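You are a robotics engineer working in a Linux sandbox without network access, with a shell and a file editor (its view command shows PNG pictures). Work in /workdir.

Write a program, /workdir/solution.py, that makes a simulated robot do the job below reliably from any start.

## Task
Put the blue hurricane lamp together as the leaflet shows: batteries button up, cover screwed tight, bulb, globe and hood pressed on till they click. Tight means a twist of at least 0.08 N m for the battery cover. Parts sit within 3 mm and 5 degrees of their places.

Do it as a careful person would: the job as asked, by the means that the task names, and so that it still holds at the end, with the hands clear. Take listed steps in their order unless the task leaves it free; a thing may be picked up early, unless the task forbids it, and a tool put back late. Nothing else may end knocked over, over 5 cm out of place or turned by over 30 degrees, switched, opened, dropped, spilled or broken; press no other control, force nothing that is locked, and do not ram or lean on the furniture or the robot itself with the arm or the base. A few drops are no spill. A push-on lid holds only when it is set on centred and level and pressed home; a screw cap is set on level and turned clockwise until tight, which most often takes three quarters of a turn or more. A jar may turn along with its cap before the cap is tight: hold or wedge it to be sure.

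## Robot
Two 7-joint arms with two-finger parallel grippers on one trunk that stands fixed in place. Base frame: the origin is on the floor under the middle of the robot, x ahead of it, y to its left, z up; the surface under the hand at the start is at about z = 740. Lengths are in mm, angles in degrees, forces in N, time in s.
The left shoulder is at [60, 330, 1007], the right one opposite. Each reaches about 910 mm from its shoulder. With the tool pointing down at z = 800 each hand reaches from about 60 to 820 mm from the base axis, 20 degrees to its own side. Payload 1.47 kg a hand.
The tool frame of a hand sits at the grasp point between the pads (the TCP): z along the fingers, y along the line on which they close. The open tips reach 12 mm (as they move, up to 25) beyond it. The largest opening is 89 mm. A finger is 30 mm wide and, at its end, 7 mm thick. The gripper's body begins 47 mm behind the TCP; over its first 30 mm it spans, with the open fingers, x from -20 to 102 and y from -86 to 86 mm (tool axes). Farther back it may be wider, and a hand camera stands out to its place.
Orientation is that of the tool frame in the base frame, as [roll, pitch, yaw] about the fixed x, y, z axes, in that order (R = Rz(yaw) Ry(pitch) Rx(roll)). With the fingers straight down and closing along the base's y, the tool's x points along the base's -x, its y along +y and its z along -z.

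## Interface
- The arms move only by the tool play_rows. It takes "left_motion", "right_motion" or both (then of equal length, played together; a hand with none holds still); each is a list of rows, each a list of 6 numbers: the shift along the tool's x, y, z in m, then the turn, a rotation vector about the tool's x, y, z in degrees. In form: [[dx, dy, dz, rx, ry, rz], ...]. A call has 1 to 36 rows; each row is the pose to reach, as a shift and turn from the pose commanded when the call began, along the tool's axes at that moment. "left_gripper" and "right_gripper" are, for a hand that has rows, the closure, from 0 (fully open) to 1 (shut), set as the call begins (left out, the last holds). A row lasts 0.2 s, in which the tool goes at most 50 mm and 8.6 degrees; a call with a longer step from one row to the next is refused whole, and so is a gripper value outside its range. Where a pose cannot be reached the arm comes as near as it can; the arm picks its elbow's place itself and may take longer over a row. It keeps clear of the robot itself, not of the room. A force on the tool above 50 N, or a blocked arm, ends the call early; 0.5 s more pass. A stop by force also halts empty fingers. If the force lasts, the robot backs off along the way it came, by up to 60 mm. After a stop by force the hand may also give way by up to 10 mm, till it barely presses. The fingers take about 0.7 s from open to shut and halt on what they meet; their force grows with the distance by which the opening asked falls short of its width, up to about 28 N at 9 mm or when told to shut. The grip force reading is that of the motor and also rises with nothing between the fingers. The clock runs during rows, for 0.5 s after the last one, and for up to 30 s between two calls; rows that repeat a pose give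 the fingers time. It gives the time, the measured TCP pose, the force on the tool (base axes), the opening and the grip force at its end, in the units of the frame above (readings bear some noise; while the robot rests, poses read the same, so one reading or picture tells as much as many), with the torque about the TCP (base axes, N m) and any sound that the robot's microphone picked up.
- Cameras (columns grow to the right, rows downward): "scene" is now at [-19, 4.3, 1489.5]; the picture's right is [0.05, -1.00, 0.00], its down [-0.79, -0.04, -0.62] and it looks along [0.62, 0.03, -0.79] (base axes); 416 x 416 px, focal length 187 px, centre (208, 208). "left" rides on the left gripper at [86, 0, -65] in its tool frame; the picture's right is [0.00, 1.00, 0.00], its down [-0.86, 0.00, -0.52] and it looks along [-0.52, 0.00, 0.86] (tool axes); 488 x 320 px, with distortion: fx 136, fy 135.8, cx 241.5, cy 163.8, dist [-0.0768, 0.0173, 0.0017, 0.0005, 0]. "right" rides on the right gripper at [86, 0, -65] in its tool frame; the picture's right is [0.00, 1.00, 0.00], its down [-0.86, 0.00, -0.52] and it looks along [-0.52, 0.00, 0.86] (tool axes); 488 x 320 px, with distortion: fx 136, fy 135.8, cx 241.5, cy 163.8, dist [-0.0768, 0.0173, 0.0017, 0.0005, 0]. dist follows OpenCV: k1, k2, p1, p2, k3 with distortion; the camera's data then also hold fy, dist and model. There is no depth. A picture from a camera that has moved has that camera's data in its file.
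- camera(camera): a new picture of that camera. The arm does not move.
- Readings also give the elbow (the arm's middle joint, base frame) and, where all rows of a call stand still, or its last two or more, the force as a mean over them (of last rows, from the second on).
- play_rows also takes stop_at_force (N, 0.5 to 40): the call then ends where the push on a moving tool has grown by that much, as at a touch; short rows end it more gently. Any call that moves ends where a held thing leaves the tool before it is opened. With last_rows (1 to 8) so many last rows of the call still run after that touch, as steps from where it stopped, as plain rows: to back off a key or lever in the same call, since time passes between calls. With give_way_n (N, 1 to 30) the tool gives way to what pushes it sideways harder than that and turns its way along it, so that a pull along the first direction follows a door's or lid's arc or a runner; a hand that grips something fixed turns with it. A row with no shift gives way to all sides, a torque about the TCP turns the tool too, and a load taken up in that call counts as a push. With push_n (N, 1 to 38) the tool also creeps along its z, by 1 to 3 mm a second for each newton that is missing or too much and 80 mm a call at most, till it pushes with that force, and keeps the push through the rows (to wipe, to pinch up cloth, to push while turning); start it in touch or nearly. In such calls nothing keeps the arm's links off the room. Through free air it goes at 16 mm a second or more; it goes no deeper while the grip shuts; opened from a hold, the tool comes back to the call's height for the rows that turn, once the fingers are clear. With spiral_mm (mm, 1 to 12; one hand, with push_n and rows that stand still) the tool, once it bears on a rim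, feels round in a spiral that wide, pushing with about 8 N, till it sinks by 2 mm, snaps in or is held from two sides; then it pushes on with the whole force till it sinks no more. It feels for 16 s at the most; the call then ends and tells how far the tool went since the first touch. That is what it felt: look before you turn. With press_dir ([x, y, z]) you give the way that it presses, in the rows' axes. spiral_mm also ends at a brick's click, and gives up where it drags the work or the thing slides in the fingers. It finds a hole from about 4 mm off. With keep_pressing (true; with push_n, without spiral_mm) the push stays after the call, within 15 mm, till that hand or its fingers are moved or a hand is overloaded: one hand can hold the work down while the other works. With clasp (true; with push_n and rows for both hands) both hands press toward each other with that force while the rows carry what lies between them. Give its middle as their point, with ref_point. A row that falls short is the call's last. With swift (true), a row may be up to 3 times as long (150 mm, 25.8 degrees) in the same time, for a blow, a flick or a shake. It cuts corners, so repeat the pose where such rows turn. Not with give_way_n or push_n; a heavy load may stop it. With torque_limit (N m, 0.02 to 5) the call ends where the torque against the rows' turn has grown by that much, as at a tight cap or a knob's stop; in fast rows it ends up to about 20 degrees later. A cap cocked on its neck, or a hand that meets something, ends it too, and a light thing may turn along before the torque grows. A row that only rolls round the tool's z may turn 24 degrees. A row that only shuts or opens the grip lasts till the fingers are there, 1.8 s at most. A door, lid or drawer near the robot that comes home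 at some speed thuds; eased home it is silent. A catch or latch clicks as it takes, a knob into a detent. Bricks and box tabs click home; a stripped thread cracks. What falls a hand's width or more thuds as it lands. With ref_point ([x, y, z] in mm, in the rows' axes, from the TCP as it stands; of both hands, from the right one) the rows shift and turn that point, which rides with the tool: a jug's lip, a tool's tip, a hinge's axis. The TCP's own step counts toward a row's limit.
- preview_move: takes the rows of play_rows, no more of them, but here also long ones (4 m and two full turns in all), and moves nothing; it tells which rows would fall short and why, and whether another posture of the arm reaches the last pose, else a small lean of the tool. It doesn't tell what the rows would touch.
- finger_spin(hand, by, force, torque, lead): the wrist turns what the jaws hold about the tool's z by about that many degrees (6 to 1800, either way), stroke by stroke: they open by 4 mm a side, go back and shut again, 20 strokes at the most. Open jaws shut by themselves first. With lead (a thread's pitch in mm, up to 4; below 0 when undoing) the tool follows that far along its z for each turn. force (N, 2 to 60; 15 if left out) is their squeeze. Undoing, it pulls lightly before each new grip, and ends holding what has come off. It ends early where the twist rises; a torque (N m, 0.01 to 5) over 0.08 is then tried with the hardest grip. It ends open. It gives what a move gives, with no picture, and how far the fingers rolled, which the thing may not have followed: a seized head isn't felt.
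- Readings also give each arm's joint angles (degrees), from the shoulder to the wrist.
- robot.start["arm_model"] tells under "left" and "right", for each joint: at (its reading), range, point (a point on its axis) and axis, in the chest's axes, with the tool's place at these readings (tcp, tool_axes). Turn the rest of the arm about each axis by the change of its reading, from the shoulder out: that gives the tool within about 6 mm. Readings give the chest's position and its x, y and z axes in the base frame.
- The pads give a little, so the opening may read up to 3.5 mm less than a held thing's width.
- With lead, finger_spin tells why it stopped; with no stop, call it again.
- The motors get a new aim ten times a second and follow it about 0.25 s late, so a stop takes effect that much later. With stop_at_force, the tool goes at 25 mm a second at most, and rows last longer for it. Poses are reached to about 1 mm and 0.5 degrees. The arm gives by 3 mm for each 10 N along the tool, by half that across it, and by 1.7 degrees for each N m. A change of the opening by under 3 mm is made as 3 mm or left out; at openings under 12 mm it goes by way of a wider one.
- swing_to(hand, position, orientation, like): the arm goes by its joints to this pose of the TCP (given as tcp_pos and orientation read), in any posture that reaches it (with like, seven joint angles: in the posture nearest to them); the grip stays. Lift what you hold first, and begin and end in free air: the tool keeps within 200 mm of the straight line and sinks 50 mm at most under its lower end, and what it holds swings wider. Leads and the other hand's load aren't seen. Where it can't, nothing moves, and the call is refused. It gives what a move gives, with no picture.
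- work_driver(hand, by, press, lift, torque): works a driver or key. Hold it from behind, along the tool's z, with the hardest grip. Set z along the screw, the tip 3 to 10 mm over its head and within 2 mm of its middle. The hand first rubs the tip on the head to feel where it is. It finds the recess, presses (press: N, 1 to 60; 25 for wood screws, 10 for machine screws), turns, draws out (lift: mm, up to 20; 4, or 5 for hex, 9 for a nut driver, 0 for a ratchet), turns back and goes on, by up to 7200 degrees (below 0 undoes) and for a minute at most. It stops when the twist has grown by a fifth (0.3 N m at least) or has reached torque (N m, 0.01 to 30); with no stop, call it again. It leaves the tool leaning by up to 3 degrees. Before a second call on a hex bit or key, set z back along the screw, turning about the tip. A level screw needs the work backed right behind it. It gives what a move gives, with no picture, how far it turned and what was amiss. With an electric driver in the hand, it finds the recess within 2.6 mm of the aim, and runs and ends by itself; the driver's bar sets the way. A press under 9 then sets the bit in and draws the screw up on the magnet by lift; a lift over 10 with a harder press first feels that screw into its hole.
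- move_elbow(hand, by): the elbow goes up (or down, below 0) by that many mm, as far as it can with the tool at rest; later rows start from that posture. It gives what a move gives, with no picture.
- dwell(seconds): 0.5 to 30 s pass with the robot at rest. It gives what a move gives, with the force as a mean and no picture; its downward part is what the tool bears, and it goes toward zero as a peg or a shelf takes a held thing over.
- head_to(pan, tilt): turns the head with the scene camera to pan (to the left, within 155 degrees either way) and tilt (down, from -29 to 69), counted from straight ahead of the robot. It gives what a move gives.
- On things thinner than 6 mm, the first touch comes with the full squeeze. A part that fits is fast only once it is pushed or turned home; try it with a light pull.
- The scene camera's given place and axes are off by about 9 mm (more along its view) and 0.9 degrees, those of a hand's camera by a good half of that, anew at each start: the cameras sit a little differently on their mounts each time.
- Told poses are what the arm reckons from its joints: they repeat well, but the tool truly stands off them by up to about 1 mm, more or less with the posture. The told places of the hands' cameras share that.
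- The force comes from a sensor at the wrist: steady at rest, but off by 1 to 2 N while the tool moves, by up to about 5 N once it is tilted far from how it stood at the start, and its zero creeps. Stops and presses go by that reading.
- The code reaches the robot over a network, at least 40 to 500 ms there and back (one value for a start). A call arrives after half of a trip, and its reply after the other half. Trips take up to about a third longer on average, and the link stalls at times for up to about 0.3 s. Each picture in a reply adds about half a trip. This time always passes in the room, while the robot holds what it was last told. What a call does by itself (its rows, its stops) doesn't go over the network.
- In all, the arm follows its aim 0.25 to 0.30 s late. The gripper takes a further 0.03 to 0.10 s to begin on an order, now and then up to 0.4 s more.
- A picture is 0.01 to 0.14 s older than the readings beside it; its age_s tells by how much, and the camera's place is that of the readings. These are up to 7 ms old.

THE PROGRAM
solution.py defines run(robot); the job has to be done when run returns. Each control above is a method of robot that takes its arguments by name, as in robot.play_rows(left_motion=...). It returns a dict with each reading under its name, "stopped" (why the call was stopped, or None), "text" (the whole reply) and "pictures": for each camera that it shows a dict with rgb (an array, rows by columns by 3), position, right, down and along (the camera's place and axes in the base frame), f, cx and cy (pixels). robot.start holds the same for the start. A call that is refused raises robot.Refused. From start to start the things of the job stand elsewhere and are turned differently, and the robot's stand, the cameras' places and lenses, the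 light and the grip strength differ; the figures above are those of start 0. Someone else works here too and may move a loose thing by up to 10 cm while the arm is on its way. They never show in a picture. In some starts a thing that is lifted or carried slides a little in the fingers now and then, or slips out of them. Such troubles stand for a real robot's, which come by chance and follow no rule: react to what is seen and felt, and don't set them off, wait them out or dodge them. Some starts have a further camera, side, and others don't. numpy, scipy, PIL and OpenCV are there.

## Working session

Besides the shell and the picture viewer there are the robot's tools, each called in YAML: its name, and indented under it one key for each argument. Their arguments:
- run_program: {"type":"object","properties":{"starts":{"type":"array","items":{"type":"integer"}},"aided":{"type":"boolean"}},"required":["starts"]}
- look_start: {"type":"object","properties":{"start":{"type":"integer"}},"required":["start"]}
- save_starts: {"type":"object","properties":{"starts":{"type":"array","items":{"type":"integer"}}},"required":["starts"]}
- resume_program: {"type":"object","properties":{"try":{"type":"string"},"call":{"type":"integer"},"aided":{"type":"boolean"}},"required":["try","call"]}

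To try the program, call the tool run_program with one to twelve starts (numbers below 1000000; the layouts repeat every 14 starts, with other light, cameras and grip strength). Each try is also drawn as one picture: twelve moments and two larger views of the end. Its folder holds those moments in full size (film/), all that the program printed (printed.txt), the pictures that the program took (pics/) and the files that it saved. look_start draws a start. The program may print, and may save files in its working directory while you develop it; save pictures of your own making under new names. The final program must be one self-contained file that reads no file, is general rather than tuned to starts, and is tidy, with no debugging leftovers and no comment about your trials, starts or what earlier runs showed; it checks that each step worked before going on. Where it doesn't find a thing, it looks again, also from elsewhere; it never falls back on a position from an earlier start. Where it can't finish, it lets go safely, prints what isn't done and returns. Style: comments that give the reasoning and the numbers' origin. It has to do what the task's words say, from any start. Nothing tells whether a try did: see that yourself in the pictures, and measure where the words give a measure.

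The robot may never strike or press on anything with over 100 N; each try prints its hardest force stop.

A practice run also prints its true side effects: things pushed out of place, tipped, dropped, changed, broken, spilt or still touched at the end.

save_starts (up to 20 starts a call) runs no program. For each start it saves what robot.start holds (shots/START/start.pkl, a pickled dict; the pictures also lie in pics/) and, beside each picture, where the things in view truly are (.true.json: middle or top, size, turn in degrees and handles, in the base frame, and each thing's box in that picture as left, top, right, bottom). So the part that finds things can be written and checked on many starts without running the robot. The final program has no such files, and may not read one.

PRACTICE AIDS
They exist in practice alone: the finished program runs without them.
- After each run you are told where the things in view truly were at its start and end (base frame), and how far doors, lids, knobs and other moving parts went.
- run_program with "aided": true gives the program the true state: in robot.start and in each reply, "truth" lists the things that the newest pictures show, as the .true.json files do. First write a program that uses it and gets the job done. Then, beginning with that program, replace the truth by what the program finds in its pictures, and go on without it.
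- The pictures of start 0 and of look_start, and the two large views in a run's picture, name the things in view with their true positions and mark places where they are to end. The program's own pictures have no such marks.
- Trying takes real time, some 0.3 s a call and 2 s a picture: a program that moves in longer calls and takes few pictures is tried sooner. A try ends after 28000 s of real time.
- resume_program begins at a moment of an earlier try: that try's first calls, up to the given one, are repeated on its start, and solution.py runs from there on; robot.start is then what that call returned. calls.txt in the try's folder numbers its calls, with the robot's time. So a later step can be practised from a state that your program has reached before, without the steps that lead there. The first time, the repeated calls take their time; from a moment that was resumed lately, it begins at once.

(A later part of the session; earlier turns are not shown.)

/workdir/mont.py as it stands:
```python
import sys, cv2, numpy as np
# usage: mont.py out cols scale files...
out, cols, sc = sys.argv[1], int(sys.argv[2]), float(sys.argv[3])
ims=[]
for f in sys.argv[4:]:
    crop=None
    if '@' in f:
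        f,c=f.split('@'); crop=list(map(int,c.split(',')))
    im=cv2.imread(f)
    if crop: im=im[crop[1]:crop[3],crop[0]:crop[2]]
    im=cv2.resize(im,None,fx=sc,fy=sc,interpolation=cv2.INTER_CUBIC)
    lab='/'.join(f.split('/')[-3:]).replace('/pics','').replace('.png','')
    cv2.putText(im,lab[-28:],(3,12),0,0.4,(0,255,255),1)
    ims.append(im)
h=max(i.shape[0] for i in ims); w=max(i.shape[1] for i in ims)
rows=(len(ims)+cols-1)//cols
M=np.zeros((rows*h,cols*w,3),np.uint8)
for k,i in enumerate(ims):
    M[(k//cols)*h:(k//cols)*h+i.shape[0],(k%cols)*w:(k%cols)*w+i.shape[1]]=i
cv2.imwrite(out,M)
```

View /workdir/view/a.png

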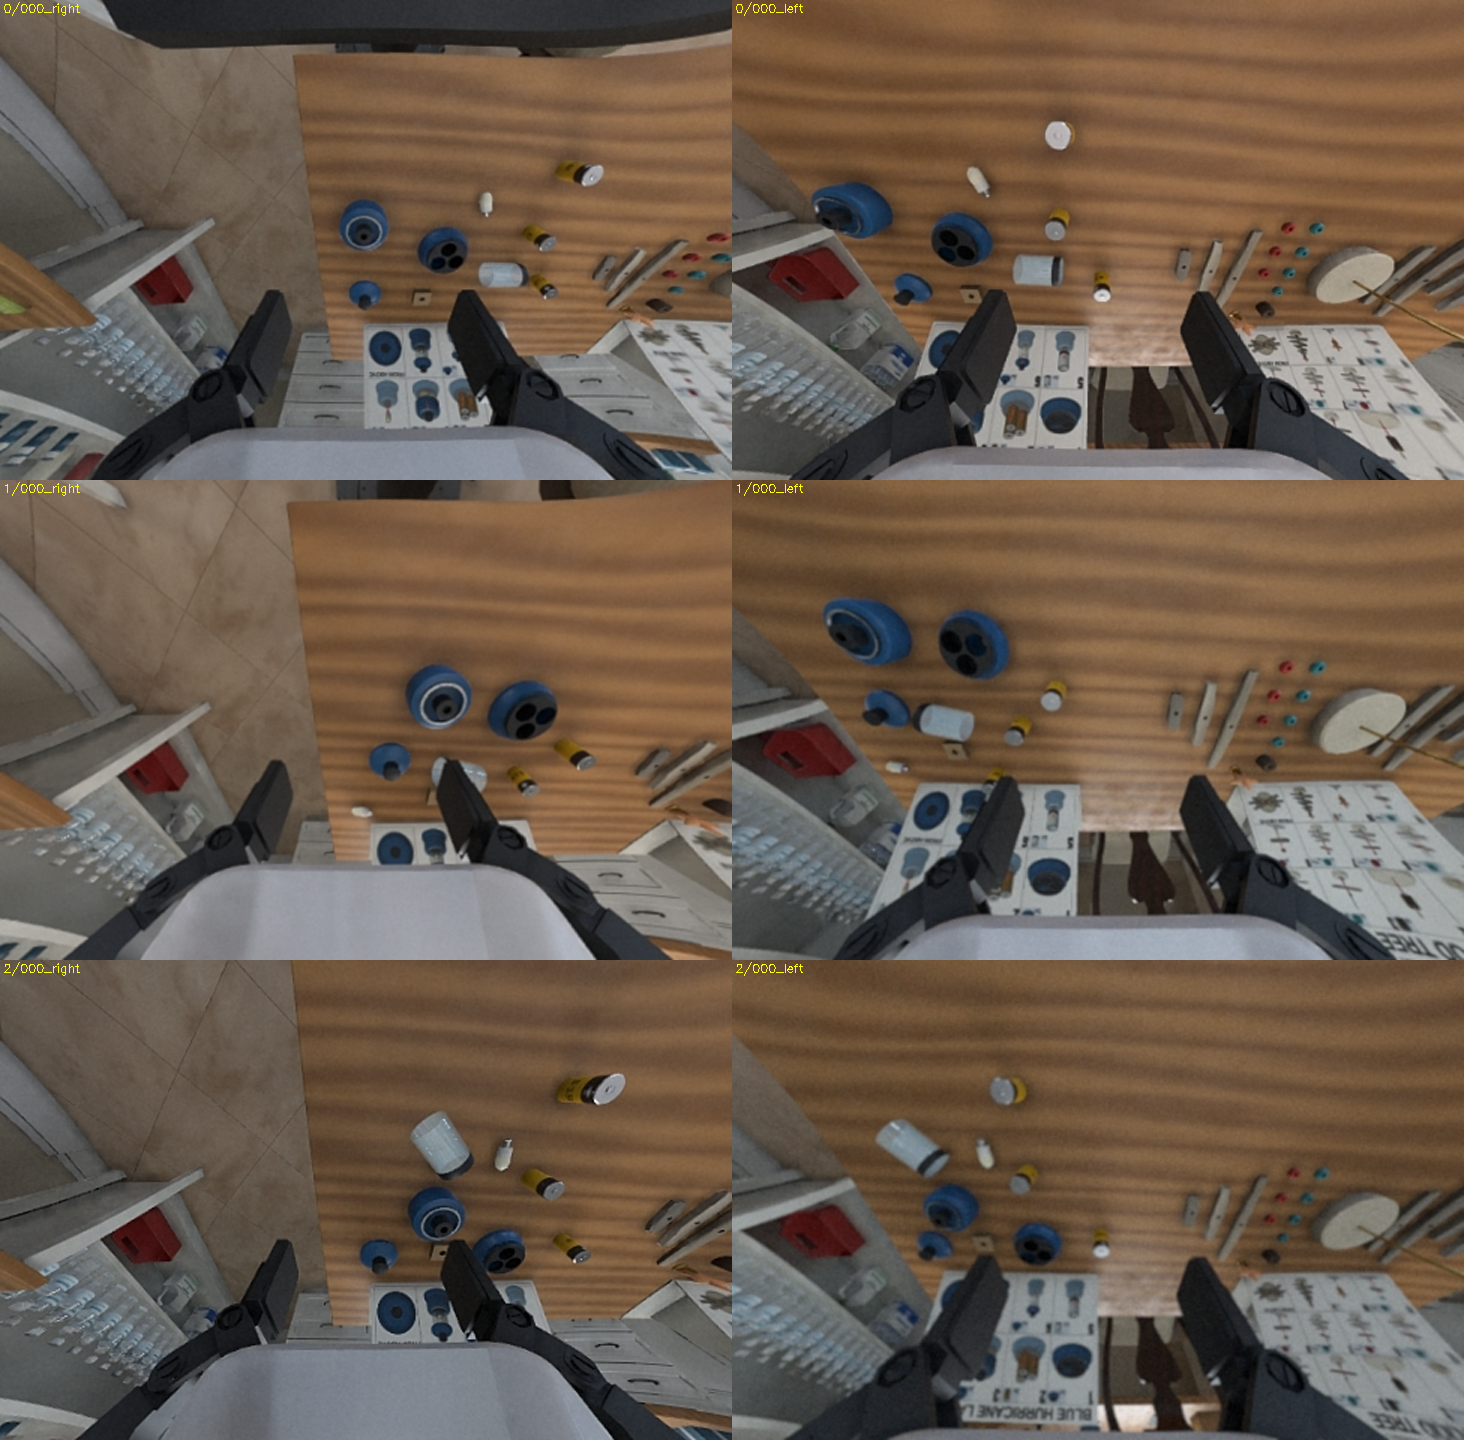

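View /workdir/view/b.png

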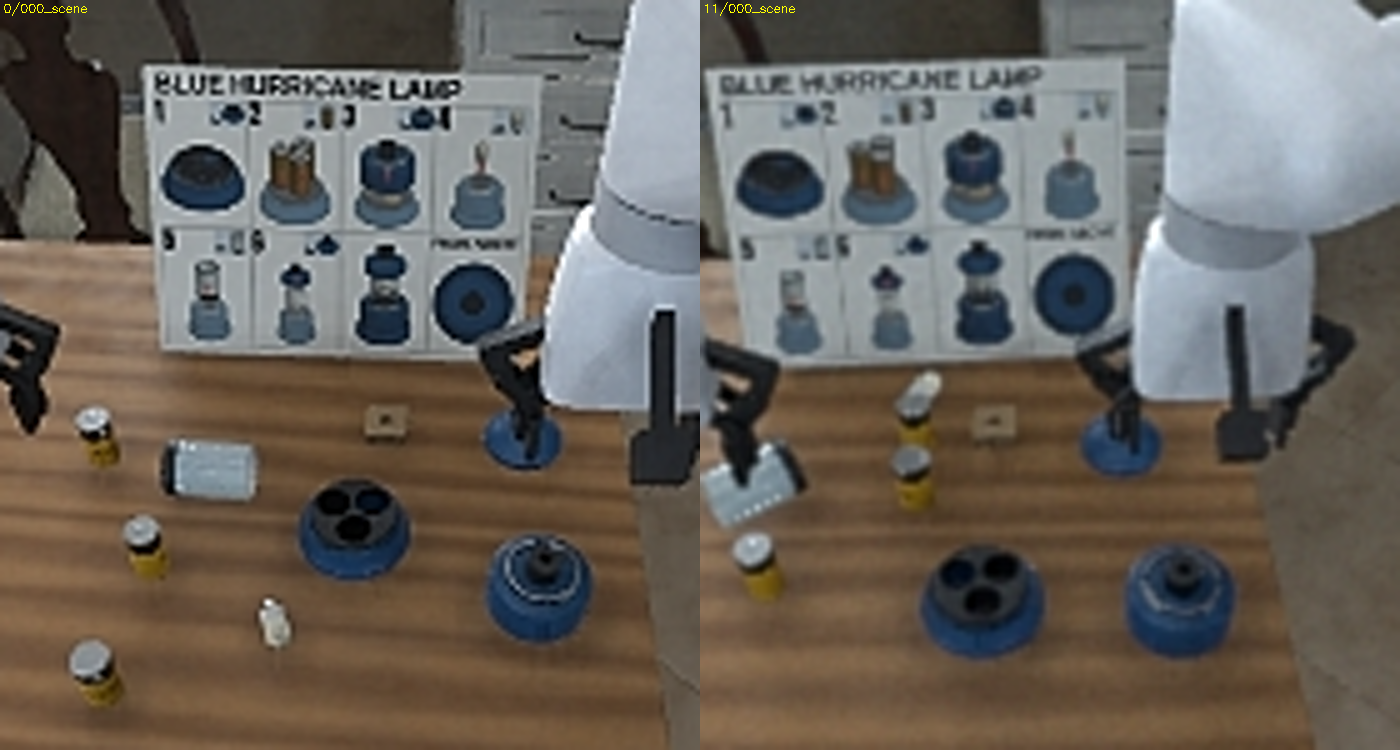

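```bash
cd /workdir; mkdir -p dev; cat > dev/base0.py <<'E'
import numpy as np, json, pickle
from scipy.spatial.transform import Rotation as Rot

def unit(v):
    v=np.asarray(v,float); return v/np.linalg.norm(v)
def rpy(o): return Rot.from_euler('xyz',o,degrees=True).as_matrix()
def to_rpy(R): return Rot.from_matrix(R).as_euler('xyz',degrees=True).tolist()
def rot(axis,deg): return Rot.from_rotvec(unit(axis)*np.radians(deg)).as_matrix()
DOWN=np.diag([-1.,1.,-1.])
def down(yaw=0,pitch=0):
    # pitch>0: fingers lean forward (away along heading)
    return rot([0,0,1],yaw)@rot([0,1,0],-pitch)@DOWN
CAM=np.array([86.,0,-65])
class Bot:
    def __init__(s,robot):
        s.r=robot; s.last=dict(robot.start); s.n=0
    def upd(s,rep,show=False):
        s.last.update(rep)
        if show: print(rep['text'])
        return rep
    def pose(s,h): return np.array(s.last[h+'_tcp_pos'],float), rpy(s.last[h+'_orientation'])
    def rows(s,h,p,R,step=40,rstep=8):
        p0,R0=s.pose(h)
        d=R0.T@(np.asarray(p,float)-p0); rv=Rot.from_matrix(R0.T@R).as_rotvec(degrees=True)
        n=max(1,int(np.ceil(np.linalg.norm(d)/step)),int(np.ceil(np.linalg.norm(rv)/rstep)))
        return [list(np.r_[d/1000,rv]*(k/n)) for k in range(1,n+1)]
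    def move(s,h,p,R=None,grip=None,step=40,rstep=8,show=False,hold=1,**kw):
        if R is None: R=s.pose(h)[1]
        while True:
            rows=s.rows(h,p,R,step,rstep)
            a={h+'_motion':rows[:35]+[rows[:35][-1]]*hold}; a.update(kw)
            if grip is not None: a[h+'_gripper']=grip
            rep=s.upd(s.r.play_rows(**a),show)
            if len(rows)<=35 or rep['stopped']: break
        q,Q=s.pose(h)
        print(f"move {h} -> {np.round(p,1)} got {q} ang err {np.degrees(Rot.from_matrix(Q.T@R).magnitude()):.1f} F {s.last[h+'_contact_force']} w {s.last[h+'_width']} j {s.last[h+'_joint angles']} stop {rep['stopped']}")
        return rep
    def snap(s,h):
        return s.upd(s.r.camera(camera=h))
def things(robot): 
    return robot.start['truth']
E
cat > dev/explore1.py <<'E'
def run(robot):
    b=Bot(robot)
    print(robot.start['truth'])
    print([a for a in dir(robot) if not a.startswith('_')])
    r=b.move('right',[420,-150,1000],down(0),show=True)
    print(r.keys(), r['pictures'].keys())
    print(robot.preview_move(right_motion=[[0,0,0,0,0,-90],[0,0,0,0,0,90],[-0.9,0,0,0,0,0]]))
    # leaflet
    b.move('left',[500,330,1000],down(0))
    r=b.move('left',[640,290,1000],down(0,50))
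    r=b.move('left',[690,290,990],down(0,55)); r=b.snap('left'); print(r['text'],r.keys())
    r=b.move('left',[690,190,990],down(0,55)); b.snap('left')
    r=b.move('left',[690,90,990],down(0,55)); b.snap('left')
    r=b.move('left',[700,90,900],down(0,45)); b.snap('left')
    r=b.move('left',[700,190,900],down(0,45)); b.snap('left')
    r=b.move('left',[700,290,900],down(0,45)); b.snap('left')
    b.move('left',[500,330,1000],down(0))
    # base
    b.move('left',[621,66,830],down(0)); b.snap('left')
    b.move('left',[540,66,810],down(0)); b.snap('left')
    b.move('left',[540,66,860],down(0))
    b.move('left',[590,216,830],down(0)); b.snap('left')
    b.move('left',[660,216,830],down(0)); b.snap('left')
    b.move('left',[470,132,850],down(0))
    b.move('left',[440,132,790],down(0)); b.snap('left')
    b.move('left',[440,132,850],down(0))
    b.move('left',[550,260,830],down(0)); b.snap('left')
    b.move('left',[500,330,1000],down(0))
    b.move('right',[554,-112,840],down(0)); b.snap('right')
    b.move('right',[470,-112,830],down(0)); b.snap('right')
    b.move('right',[670,-108,830],down(0)); b.snap('right')
    b.move('right',[740,-108,830],down(0)); b.snap('right')
    b.move('right',[720,40,800],down(0)); b.snap('right')
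E
cat dev/base0.py dev/explore1.py > solution.py
```

```text
(no output)
```

run_program:
  starts: [0]
  aided: true

```text
start 0: the program ran to its end; ended at 55 s after 43 calls; force stops 0; side effects: none; picture: runs/003_start0/film.png
truly, at the start (base frame, mm): lamp base middle [535.0, 66.0, 760.0], turned -145.0 degrees; yellow battery middle [353.0, 275.0, 770.0], turned -63.0 degrees; yellow battery middle [627.0, 339.0, 770.0], turned -43.0 degrees; yellow battery middle [489.0, 260.0, 770.0], turned 31.0 degrees; battery cover middle [468.0, -112.0, 773.0], turned -151.0 degrees; lamp bulb middle [423.0, 132.0, 751.0], turned -55.0 degrees; lamp globe middle [590.0, 216.0, 769.0], turned 7.0 degrees; lamp hood middle [671.0, -108.0, 763.0], turned 119.0 degrees; driftwood stick middle [590.0, 505.0, 747.0], turned 1.0 degrees; driftwood stick middle [600.0, 565.0, 747.0], turned -2.0 degrees
truly, at the end (base frame, mm): lamp base middle [535.0, 66.0, 760.0], turned -145.0 degrees; yellow battery middle [353.0, 275.0, 770.0], turned -63.0 degrees; yellow battery middle [627.0, 339.0, 770.0], turned -43.0 degrees; yellow battery middle [489.0, 260.0, 770.0], turned 31.0 degrees; battery cover middle [468.0, -112.0, 773.0], turned -151.0 degrees; lamp bulb middle [423.0, 132.0, 751.0], turned -55.0 degrees; lamp globe middle [590.0, 216.0, 769.0], turned 7.0 degrees; lamp hood middle [671.0, -108.0, 763.0], turned 119.0 degrees; bulb holder middle [680.0, 40.0, 748.0], turned -90.0 degrees; leaflet middle [889.0, 100.0, 873.0], turned -90.0 degrees; driftwood stick middle [590.0, 505.0, 747.0], turned 1.0 degrees; driftwood stick middle [600.0, 565.0, 747.0], turned -2.0 degrees; driftwood stick middle [620.0, 625.0, 747.0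], turned -2.0 degrees
 0.2] w 88.8 j [15.6, 22.3, -16.9, 122.8, -25.9, -10.4, -149.7] stop None
move left -> [ 500  330 1000] got [ 500.4  330.3 1000.4] ang err 0.6 F [0.0, -0.1, -0.2] w 88.8 j [-91.9, 35.3, 107.8, 116.5, -34.3, 78.3, -152.9] stop None
move left -> [621  66 830] got [621.7  66.1 830.4] ang err 0.2 F [-0.2, 0.2, 0.3] w 88.8 j [-13.8, 53.2, 56.5, 84.6, -46.4, 67.6, -129.5] stop None
move left -> [540  66 810] got [540.2  66.  810.2] ang err 0.4 F [0.0, -0.1, -0.2] w 88.8 j [-22.9, 45.9, 61.3, 106.4, -47.6, 57.8, -120.8] stop None
move left -> [540  66 860] got [540.3  65.6 859.6] ang err 0.4 F [-0.2, 0.0, -0.1] w 88.8 j [-24.8, 41.8, 65.5, 104.3, -42.9, 63.4, -123.8] stop None
move left -> [590 216 830] got [590.2 217.3 829.4] ang err 0.4 F [0.1, -0.3, -0.7] w 88.8 j [-41.9, 43.5, 63.7, 107.5, -45.7, 59.1, -138.2] stop None
move left -> [660 216 830] got [659.6 214.6 830.4] ang err 0.3 F [-0.3, -0.1, -0.1] w 88.8 j [-30.1, 51.8, 57.5, 88.1, -46.6, 66.3, -143.4] stop None
move left -> [470 132 850] got [469.9 131.9 850.4] ang err 0.3 F [-0.2, -0.4, 0.0] w 88.8 j [-48.7, 30.9, 78.8, 127.0, -38.8, 53.6, -126.1] stop None
move left -> [440 132 790] got [440.7 131.6 790.2] ang err 0.2 F [-0.1, -0.2, 0.0] w 88.8 j [-43.9, 32.8, 70.9, 134.2, -46.9, 44.4, -119.1] stop None
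move left -> [440 132 850] got [440.  131.4 849.9] ang err 0.5 F [-0.2, -0.1, -0.2] w 88.8 j [-55.4, 28.9, 85.8, 132.8, -37.9, 51.8, -123.9] stop None
move left -> [550 260 830] got [550.5 260.6 830.1] ang err 0.2 F [-0.1, -0.1, 0.1] w 88.8 j [-55.0, 38.5, 69.6, 118.5, -44.9, 55.6, -141.3] stop None
move left -> [ 500  330 1000] got [499.2 329.6 999.6] ang err 0.2 F [-0.3, -0.2, -0.3] w 88.8 j [-93.5, 33.6, 108.4, 117.2, -32.6, 77.0, -153.8] stop None
move right -> [ 554 -112  840] got [ 554.6 -112.6  840. ] ang err 0.0 F [-0.2, 0.3, -0.2] w 88.8 j [39.2, 22.9, -16.9, 110.0, 8.7, 48.3, -162.1] stop None
move right -> [ 470 -112  830] got [ 469.7 -111.8  830.1] ang err 0.1 F [-0.1, 0.2, 0.0] w 88.8 j [43.5, 10.9, -15.6, 128.6, 4.5, 40.9, -155.2] stop None
move right -> [ 670 -108  830] got [ 669.4 -108.1  829.3] ang err 0.0 F [0.0, 0.4, 0.0] w 88.8 j [31.7, 44.4, -16.8, 77.3, 13.4, 60.2, -167.2] stop None
move right -> [ 740 -108  830] got [ 740.5 -107.9  830.1] ang err 0.0 F [-0.1, 0.0, 0.4] w 88.8 j [22.9, 66.2, -14.0, 37.4, 13.1, 77.3, -165.8] stop None
move right -> [720  40 800] got [733.  -70.7 822. ] ang err 0.0 F [-0.1, 0.1, -0.1] w 88.8 j [24.4, 71.6, -13.1, 28.7, 12.5, 80.4, -161.9] stop None
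```

```bash
cd /workdir; cat runs/003_start0/printed.txt | cut -c1-1200 | head -60; ls runs/003_start0 runs/003_start0/pics | head -150 | tr '\n' ' '; head -20 runs/003_start0/calls.txt | cut -c1-200
```

```text
[{'name': 'lamp base', 'centre': [535.0, 66.0, 760.0], 'size': [110.0, 110.0, 40.0], 'yaw': -145.0, 'tilt': 0, 'foot_top_z': [740.0, 780.0]}, {'name': 'yellow battery', 'centre': [353.0, 275.0, 770.0], 'size': [33.0, 33.0, 61.0], 'yaw': -63.0, 'tilt': 0, 'foot_top_z': [740.0, 801.0]}, {'name': 'yellow battery', 'centre': [627.0, 339.0, 770.0], 'size': [33.0, 33.0, 61.0], 'yaw': -43.0, 'tilt': 0, 'foot_top_z': [740.0, 801.0]}, {'name': 'yellow battery', 'centre': [489.0, 260.0, 770.0], 'size': [33.0, 33.0, 61.0], 'yaw': 31.0, 'tilt': 0, 'foot_top_z': [740.0, 801.0]}, {'name': 'battery cover', 'centre': [468.0, -112.0, 773.0], 'size': [96.0, 96.0, 66.0], 'yaw': -151.0, 'tilt': 0, 'foot_top_z': [740.0, 806.0]}, {'name': 'lamp bulb', 'centre': [423.0, 132.0, 751.0], 'size': [23.0, 23.0, 51.0], 'yaw': -55.0, 'tilt': 88, 'foot_top_z': [737.0, 765.0]}, {'name': 'lamp globe', 'centre': [590.0, 216.0, 769.0], 'size': [58.0, 58.0, 85.0], 'yaw': 7.0, 'tilt': 90, 'foot_top_z': [740.0, 798.0]}, {'name': 'lamp hood', 'centre': [671.0, -108.0, 763.0], 'size': [84.0, 84.0, 47.0], 'yaw': 119.0, 'tilt': 0, 'foot_top_z': [740.0, 787.0]}, {'name': 'driftwood stick', 'centre': [590.0, 505.0, 747.0], 's
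['Refused', 'start']
clock: 1.5
left_tcp_pos: [424.1, 325.2, 1023.8]
left_orientation: [179.9, 0.1, 179.8]
left_contact_force: [0.0, 0.1, 0.0]
left_moment: [-0.01, 0.01, 0.0]
left_width: 88.8
left_grip_force: 0.1
left_joint angles: [69.4, -41.9, -51.5, 127.4, -31.9, 83.0, -149.7]
left_elbow: [37.9, 504.9, 1247.1]
right_tcp_pos: [419.8, -150.4, 999.8]
right_orientation: [180.0, -0.1, 179.9]
right_contact_force: [-0.3, 0.1, 0.0]
right_moment: [-0.01, -0.03, -0.01]
right_width: 88.8
right_grip_force: 0.0
right_joint angles: [44.9, -14.7, -16.7, 126.1, -4.4, 68.1, -149.6]
right_elbow: [52.0, -358.8, 1303.2]
right joints allow a turn about the tool's z of: [330.0, -30.0]
chest position: [0.1, -0.0, 1007.1]
chest axes: [[1.0, 0.0, 0.0], [0.0, 1.0, 0.0], [0.0, 0.0, 1.0]]
head pan, tilt: [3.0, 51.9]
move right -> [ 420 -150 1000] got [ 419.8 -150.4  999.8] ang err 0.1 F [-0.3, 0.1, 0.0] w 88.8 j [44.9, -14.7, -16.7, 126.1, -4.4, 68.1, -149.6] stop None
dict_keys(['stopped', 'text', 'clock', 'left_tcp_pos', 'left_orientation', 'left_contact_force', 'left_moment', 'left_width', 'left_grip_force', 'left_joint angles', 'left_elbow', 'right_tcp_pos', 'right_orientation', 'right_contact_force', 'right_moment', 'right_width', 'right_grip_force', 'right_joint angles', 'right_elbow', "right joints allow a turn about the tool's z of", 'chest position', 'chest axes', 'head pan, tilt', 'truth', 'pictures']) dict_keys([])
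{'stopped': None, 'text': "right hand would fall short: row 1, 3 (row 1: the arm would meet the robot's body; short by 0.0 mm and 4.0 degrees; no clear posture reaches the last pose from here)", 'right hand would fall short': "row 1, 3 (row 1: the arm would meet the robot's body; short by 0.0 mm and 4.0 degrees; no clear posture reaches the last pose from here)", 'truth': [{'name': 'lamp base', 'centre': [535.0, 66.0, 760.0], 'size': [110.0, 110.0, 40.0], 'yaw': -145.0, 'tilt': 0, 'foot_top_z': [740.0, 780.0]}, {'name': 'yellow battery', 'centre': [353.0, 275.0, 770.0], 'size': [33.0, 33.0, 61.0], 'yaw': -63.0, 'tilt': 0, 'foot_top_z': [740.0, 801.0]}, {'name': 'yellow battery', 'centre': [627.0, 339.0, 770.0], 'size': [33.0, 33.0, 61.0], 'yaw': -43.0, 'tilt': 0, 'foot_top_z': [740.0, 801.0]}, {'name': 'yellow battery', 'centre': [489.0, 260.0, 770.0], 'size': [33.0, 33.0, 61.0], 'yaw': 31.0, 'tilt': 0, 'foot_top_z': [740.0, 801.0]}, {'name': 'battery cover', 'centre': [468.0, -112.0, 773.0], 'size': [96.0, 96.0, 66.0], 'yaw': -151.0, 'tilt': 0, 'foot_top_z': [740.0, 806.0]}, {'name': 'lamp bulb', 'centre': [423.0, 132.0, 751.0], 'size': [23.0, 23.0, 51.0], 'yaw': -55.0, 'tilt': 88
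move left -> [ 500  330 1000] got [ 500.3  329.9 1000.6] ang err 0.4 F [0.0, 0.1, 0.0] w 88.8 j [83.7, -29.0, -71.2, 117.3, -28.5, 74.9, -157.2] stop None
move left -> [ 640  290 1000] got [640.1 290.5 999.9] ang err 0.2 F [0.4, 0.8, -0.1] w 88.8 j [80.4, 3.4, -82.4, 134.5, -35.9, -6.3, -142.7] stop None
move left -> [690 290 990] got [689.2 290.1 989.8] ang err 0.4 F [0.3, 0.6, 0.8] w 88.8 j [39.8, 14.1, -42.4, 127.9, -26.1, -15.2, -147.9] stop None
taken dict_keys(['stopped', 'text', 'taken', 'truth', 'pictures'])
move left -> [690 190 990] got [690.1 189.8 991.4] ang err 0.2 F [0.4, 0.5, 0.2] w 88.8 j [66.6, 22.2, -58.5, 124.9, -14.7, -11.4, -144.6] stop None
move left -> [690  90 990] got [690.   89.9 989.1] ang err 0.3 F [0.2, 0.4, 0.3] w 88.8 j [77.0, 31.5, -60.9, 116.8, -10.2, -4.0, -136.5] stop None
move left -> [700  90 900] got [700.  91. 900.] ang err 0.2 F [0.3, 0.7, 0.4] w 88.8 j [57.6, 34.1, -40.1, 111.4, -10.9, 0.6, -138.5] stop None
move left -> [700 190 900] got [699.8 189.  899.8] ang err 0.1 F [0.1, -0.1, 0.1] w 88.8 j [42.9, 27.0, -33.7, 119.5, -16.8, -6.5, -144.5] stop None
move left -> [700 290 900] got [700.2 290.4 900.4] ang err 0.3 F [0.2, 0.3, 0.2] w 88.8 j [15.6, 22.3, -16.9, 122.8, -25.9, -10.4, -149.7] stop None
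move left -> [ 500  330 1000] got [ 500.4  330.3 1000.4] ang err 0.6 F [0.0, -0.1, -0.2] w 88.8 j [-91.9, 35.3, 107.8, 116.5, -34.3, 78.3, -152.9] stop None
move left -> [621  66 830] got [621.7  66.1 830.4] ang err 0.2 F [-0.2, 0.2, 0.3] w 88.8 j [-13.8, 53.2, 56.5, 84.6, -46.4, 67.6, -129.5] stop None
move left -> [540  66 810] got [540.2  66.  810.2] ang err 0.4 F [0.0, -0.1, -0.2] w 88.8 j [-22.9, 45.9, 61.3, 106.4, -47.6, 57.8, -120.8] stop None
move left -> [540  66 860] got [540.3  65.6 859.6] ang err 0.4 F [-0.2, 0.0, -0.1] w 88.8 j [-24.8, 41.8, 65.5, 104.3, -42.9, 63.4, -123.8] stop None
move left -> [590 216 830] got [590.2 217.3 829.4] ang err 0.4 F [0.1, -0.3, -0.7] w 88.8 j [-41.9, 43.5, 63.7, 107.5, -45.7, 59.1, -138.2] stop None
move left -> [660 216 830] got [659.6 214.6 830.4] ang err 0.3 F [-0.3, -0.1, -0.1] w 88.8 j [-30.1, 51.8, 57.5, 88.1, -46.6, 66.3, -143.4] stop None
move left -> [470 132 850] got [469.9 131.9 850.4] ang err 0.3 F [-0.2, -0.4, 0.0] w 88.8 j [-48.7, 30.9, 78.8, 127.0, -38.8, 53.6, -126.1] stop None
move left -> [440 132 790] got [440.7 131.6 790.2] ang err 0.2 F [-0.1, -0.2, 0.0] w 88.8 j [-43.9, 32.8, 70.9, 134.2, -46.9, 44.4, -119.1] stop None
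move left -> [440 132 850] got [440.  131.4 849.9] ang err 0.5 F [-0.2, -0.1, -0.2] w 88.8 j [-55.4, 28.9, 85.8, 132.8, -37.9, 51.8, -123.9] stop None
move left -> [550 260 830] got [550.5 260.6 830.1] ang err 0.2 F [-0.1, -0.1, 0.1] w 88.8 j [-55.0, 38.5, 69.6, 118.5, -44.9, 55.6, -141.3] stop None
move left -> [ 500  330 1000] got [499.2 329.6 999.6] ang err 0.2 F [-0.3, -0.2, -0.3] w 88.8 j [-93.5, 33.6, 108.4, 117.2, -32.6, 77.0, -153.8] stop None
move right -> [ 554 -112  840] got [ 554.6 -112.6  840. ] ang err 0.0 F [-0.2, 0.3, -0.2] w 88.8 j [39.2, 22.9, -16.9, 110.0, 8.7, 48.3, -162.1] stop None
move right -> [ 470 -112  830] got [ 469.7 -111.8  830.1] ang err 0.1 F [-0.1, 0.2, 0.0] w 88.8 j [43.5, 10.9, -15.6, 128.6, 4.5, 40.9, -155.2] stop None
move right -> [ 670 -108  830] got [ 669.4 -108.1  829.3] ang err 0.0 F [0.0, 0.4, 0.0] w 88.8 j [31.7, 44.4, -16.8, 77.3, 13.4, 60.2, -167.2] stop None
move right -> [ 740 -108  830] got [ 740.5 -107.9  830.1] ang err 0.0 F [-0.1, 0.0, 0.4] w 88.8 j [22.9, 66.2, -14.0, 37.4, 13.1, 77.3, -165.8] stop None
move right -> [720  40 800] got [733.  -70.7 822. ] ang err 0.0 F [-0.1, 0.1, -0.1] w 88.8 j [24.4, 71.6, -13.1, 28.7, 12.5, 80.4, -161.9] stop None
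runs/003_start0: calls.txt film film.png pics printed.txt solution.py  runs/003_start0/pics: 000_left.json 000_left.png 000_right.json 000_right.png 000_scene.json 000_scene.png 007_left.json 007_left.png 009_left.json 009_left.png 012_left.json 012_left.png 014_left.json 014_left.png 016_left.json 016_left.png 019_left.json 019_left.png 023_left.json 023_left.png 025_left.json 025_left.png 029_left.json 029_left.png 031_left.json 031_left.png 035_left.json 035_left.png 038_left.json 038_left.png 042_right.json 042_right.png 044_right.json 044_right.png 047_right.json 047_right.png 049_right.json 049_right.png 051_right.json 051_right.png 1 1.5 s play_rows
2 1.8 s preview_move
3 3.2 s play_rows
4 5.7 s play_rows
5 7.2 s play_rows
6 7.5 s camera
7 9.4 s play_rows
8 9.8 s camera
9 11.7 s play_rows
10 12.0 s camera
11 13.7 s play_rows
12 14.0 s camera
13 15.9 s play_rows
14 16.2 s camera
15 17.9 s play_rows
16 18.3 s camera
17 22.6 s play_rows
18 25.4 s play_rows
19 25.7 s camera
20 27.5 s play_rows
```

```bash
cd /workdir; P=runs/003_start0/pics; python3 - <<'E'
import cv2,numpy as np
ims=[cv2.resize(cv2.rotate(cv2.imread(f'runs/003_start0/pics/{n}_left.png'),cv2.ROTATE_180)[60:320,70:420],None,fx=2,fy=2,interpolation=cv2.INTER_CUBIC) for n in ['007','009','012','019','016','014']]
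cv2.imwrite('view/a.png',np.vstack([np.hstack(ims[:3]),np.hstack(ims[3:])]))
E
python3 mont.py view/b.png 3 1.4 $P/023_left.png $P/025_left.png $P/029_left.png $P/031_left.png $P/035_left.png $P/038_left.png $P/042_right.png $P/044_right.png $P/047_right.png
```

```text
(no output)
```

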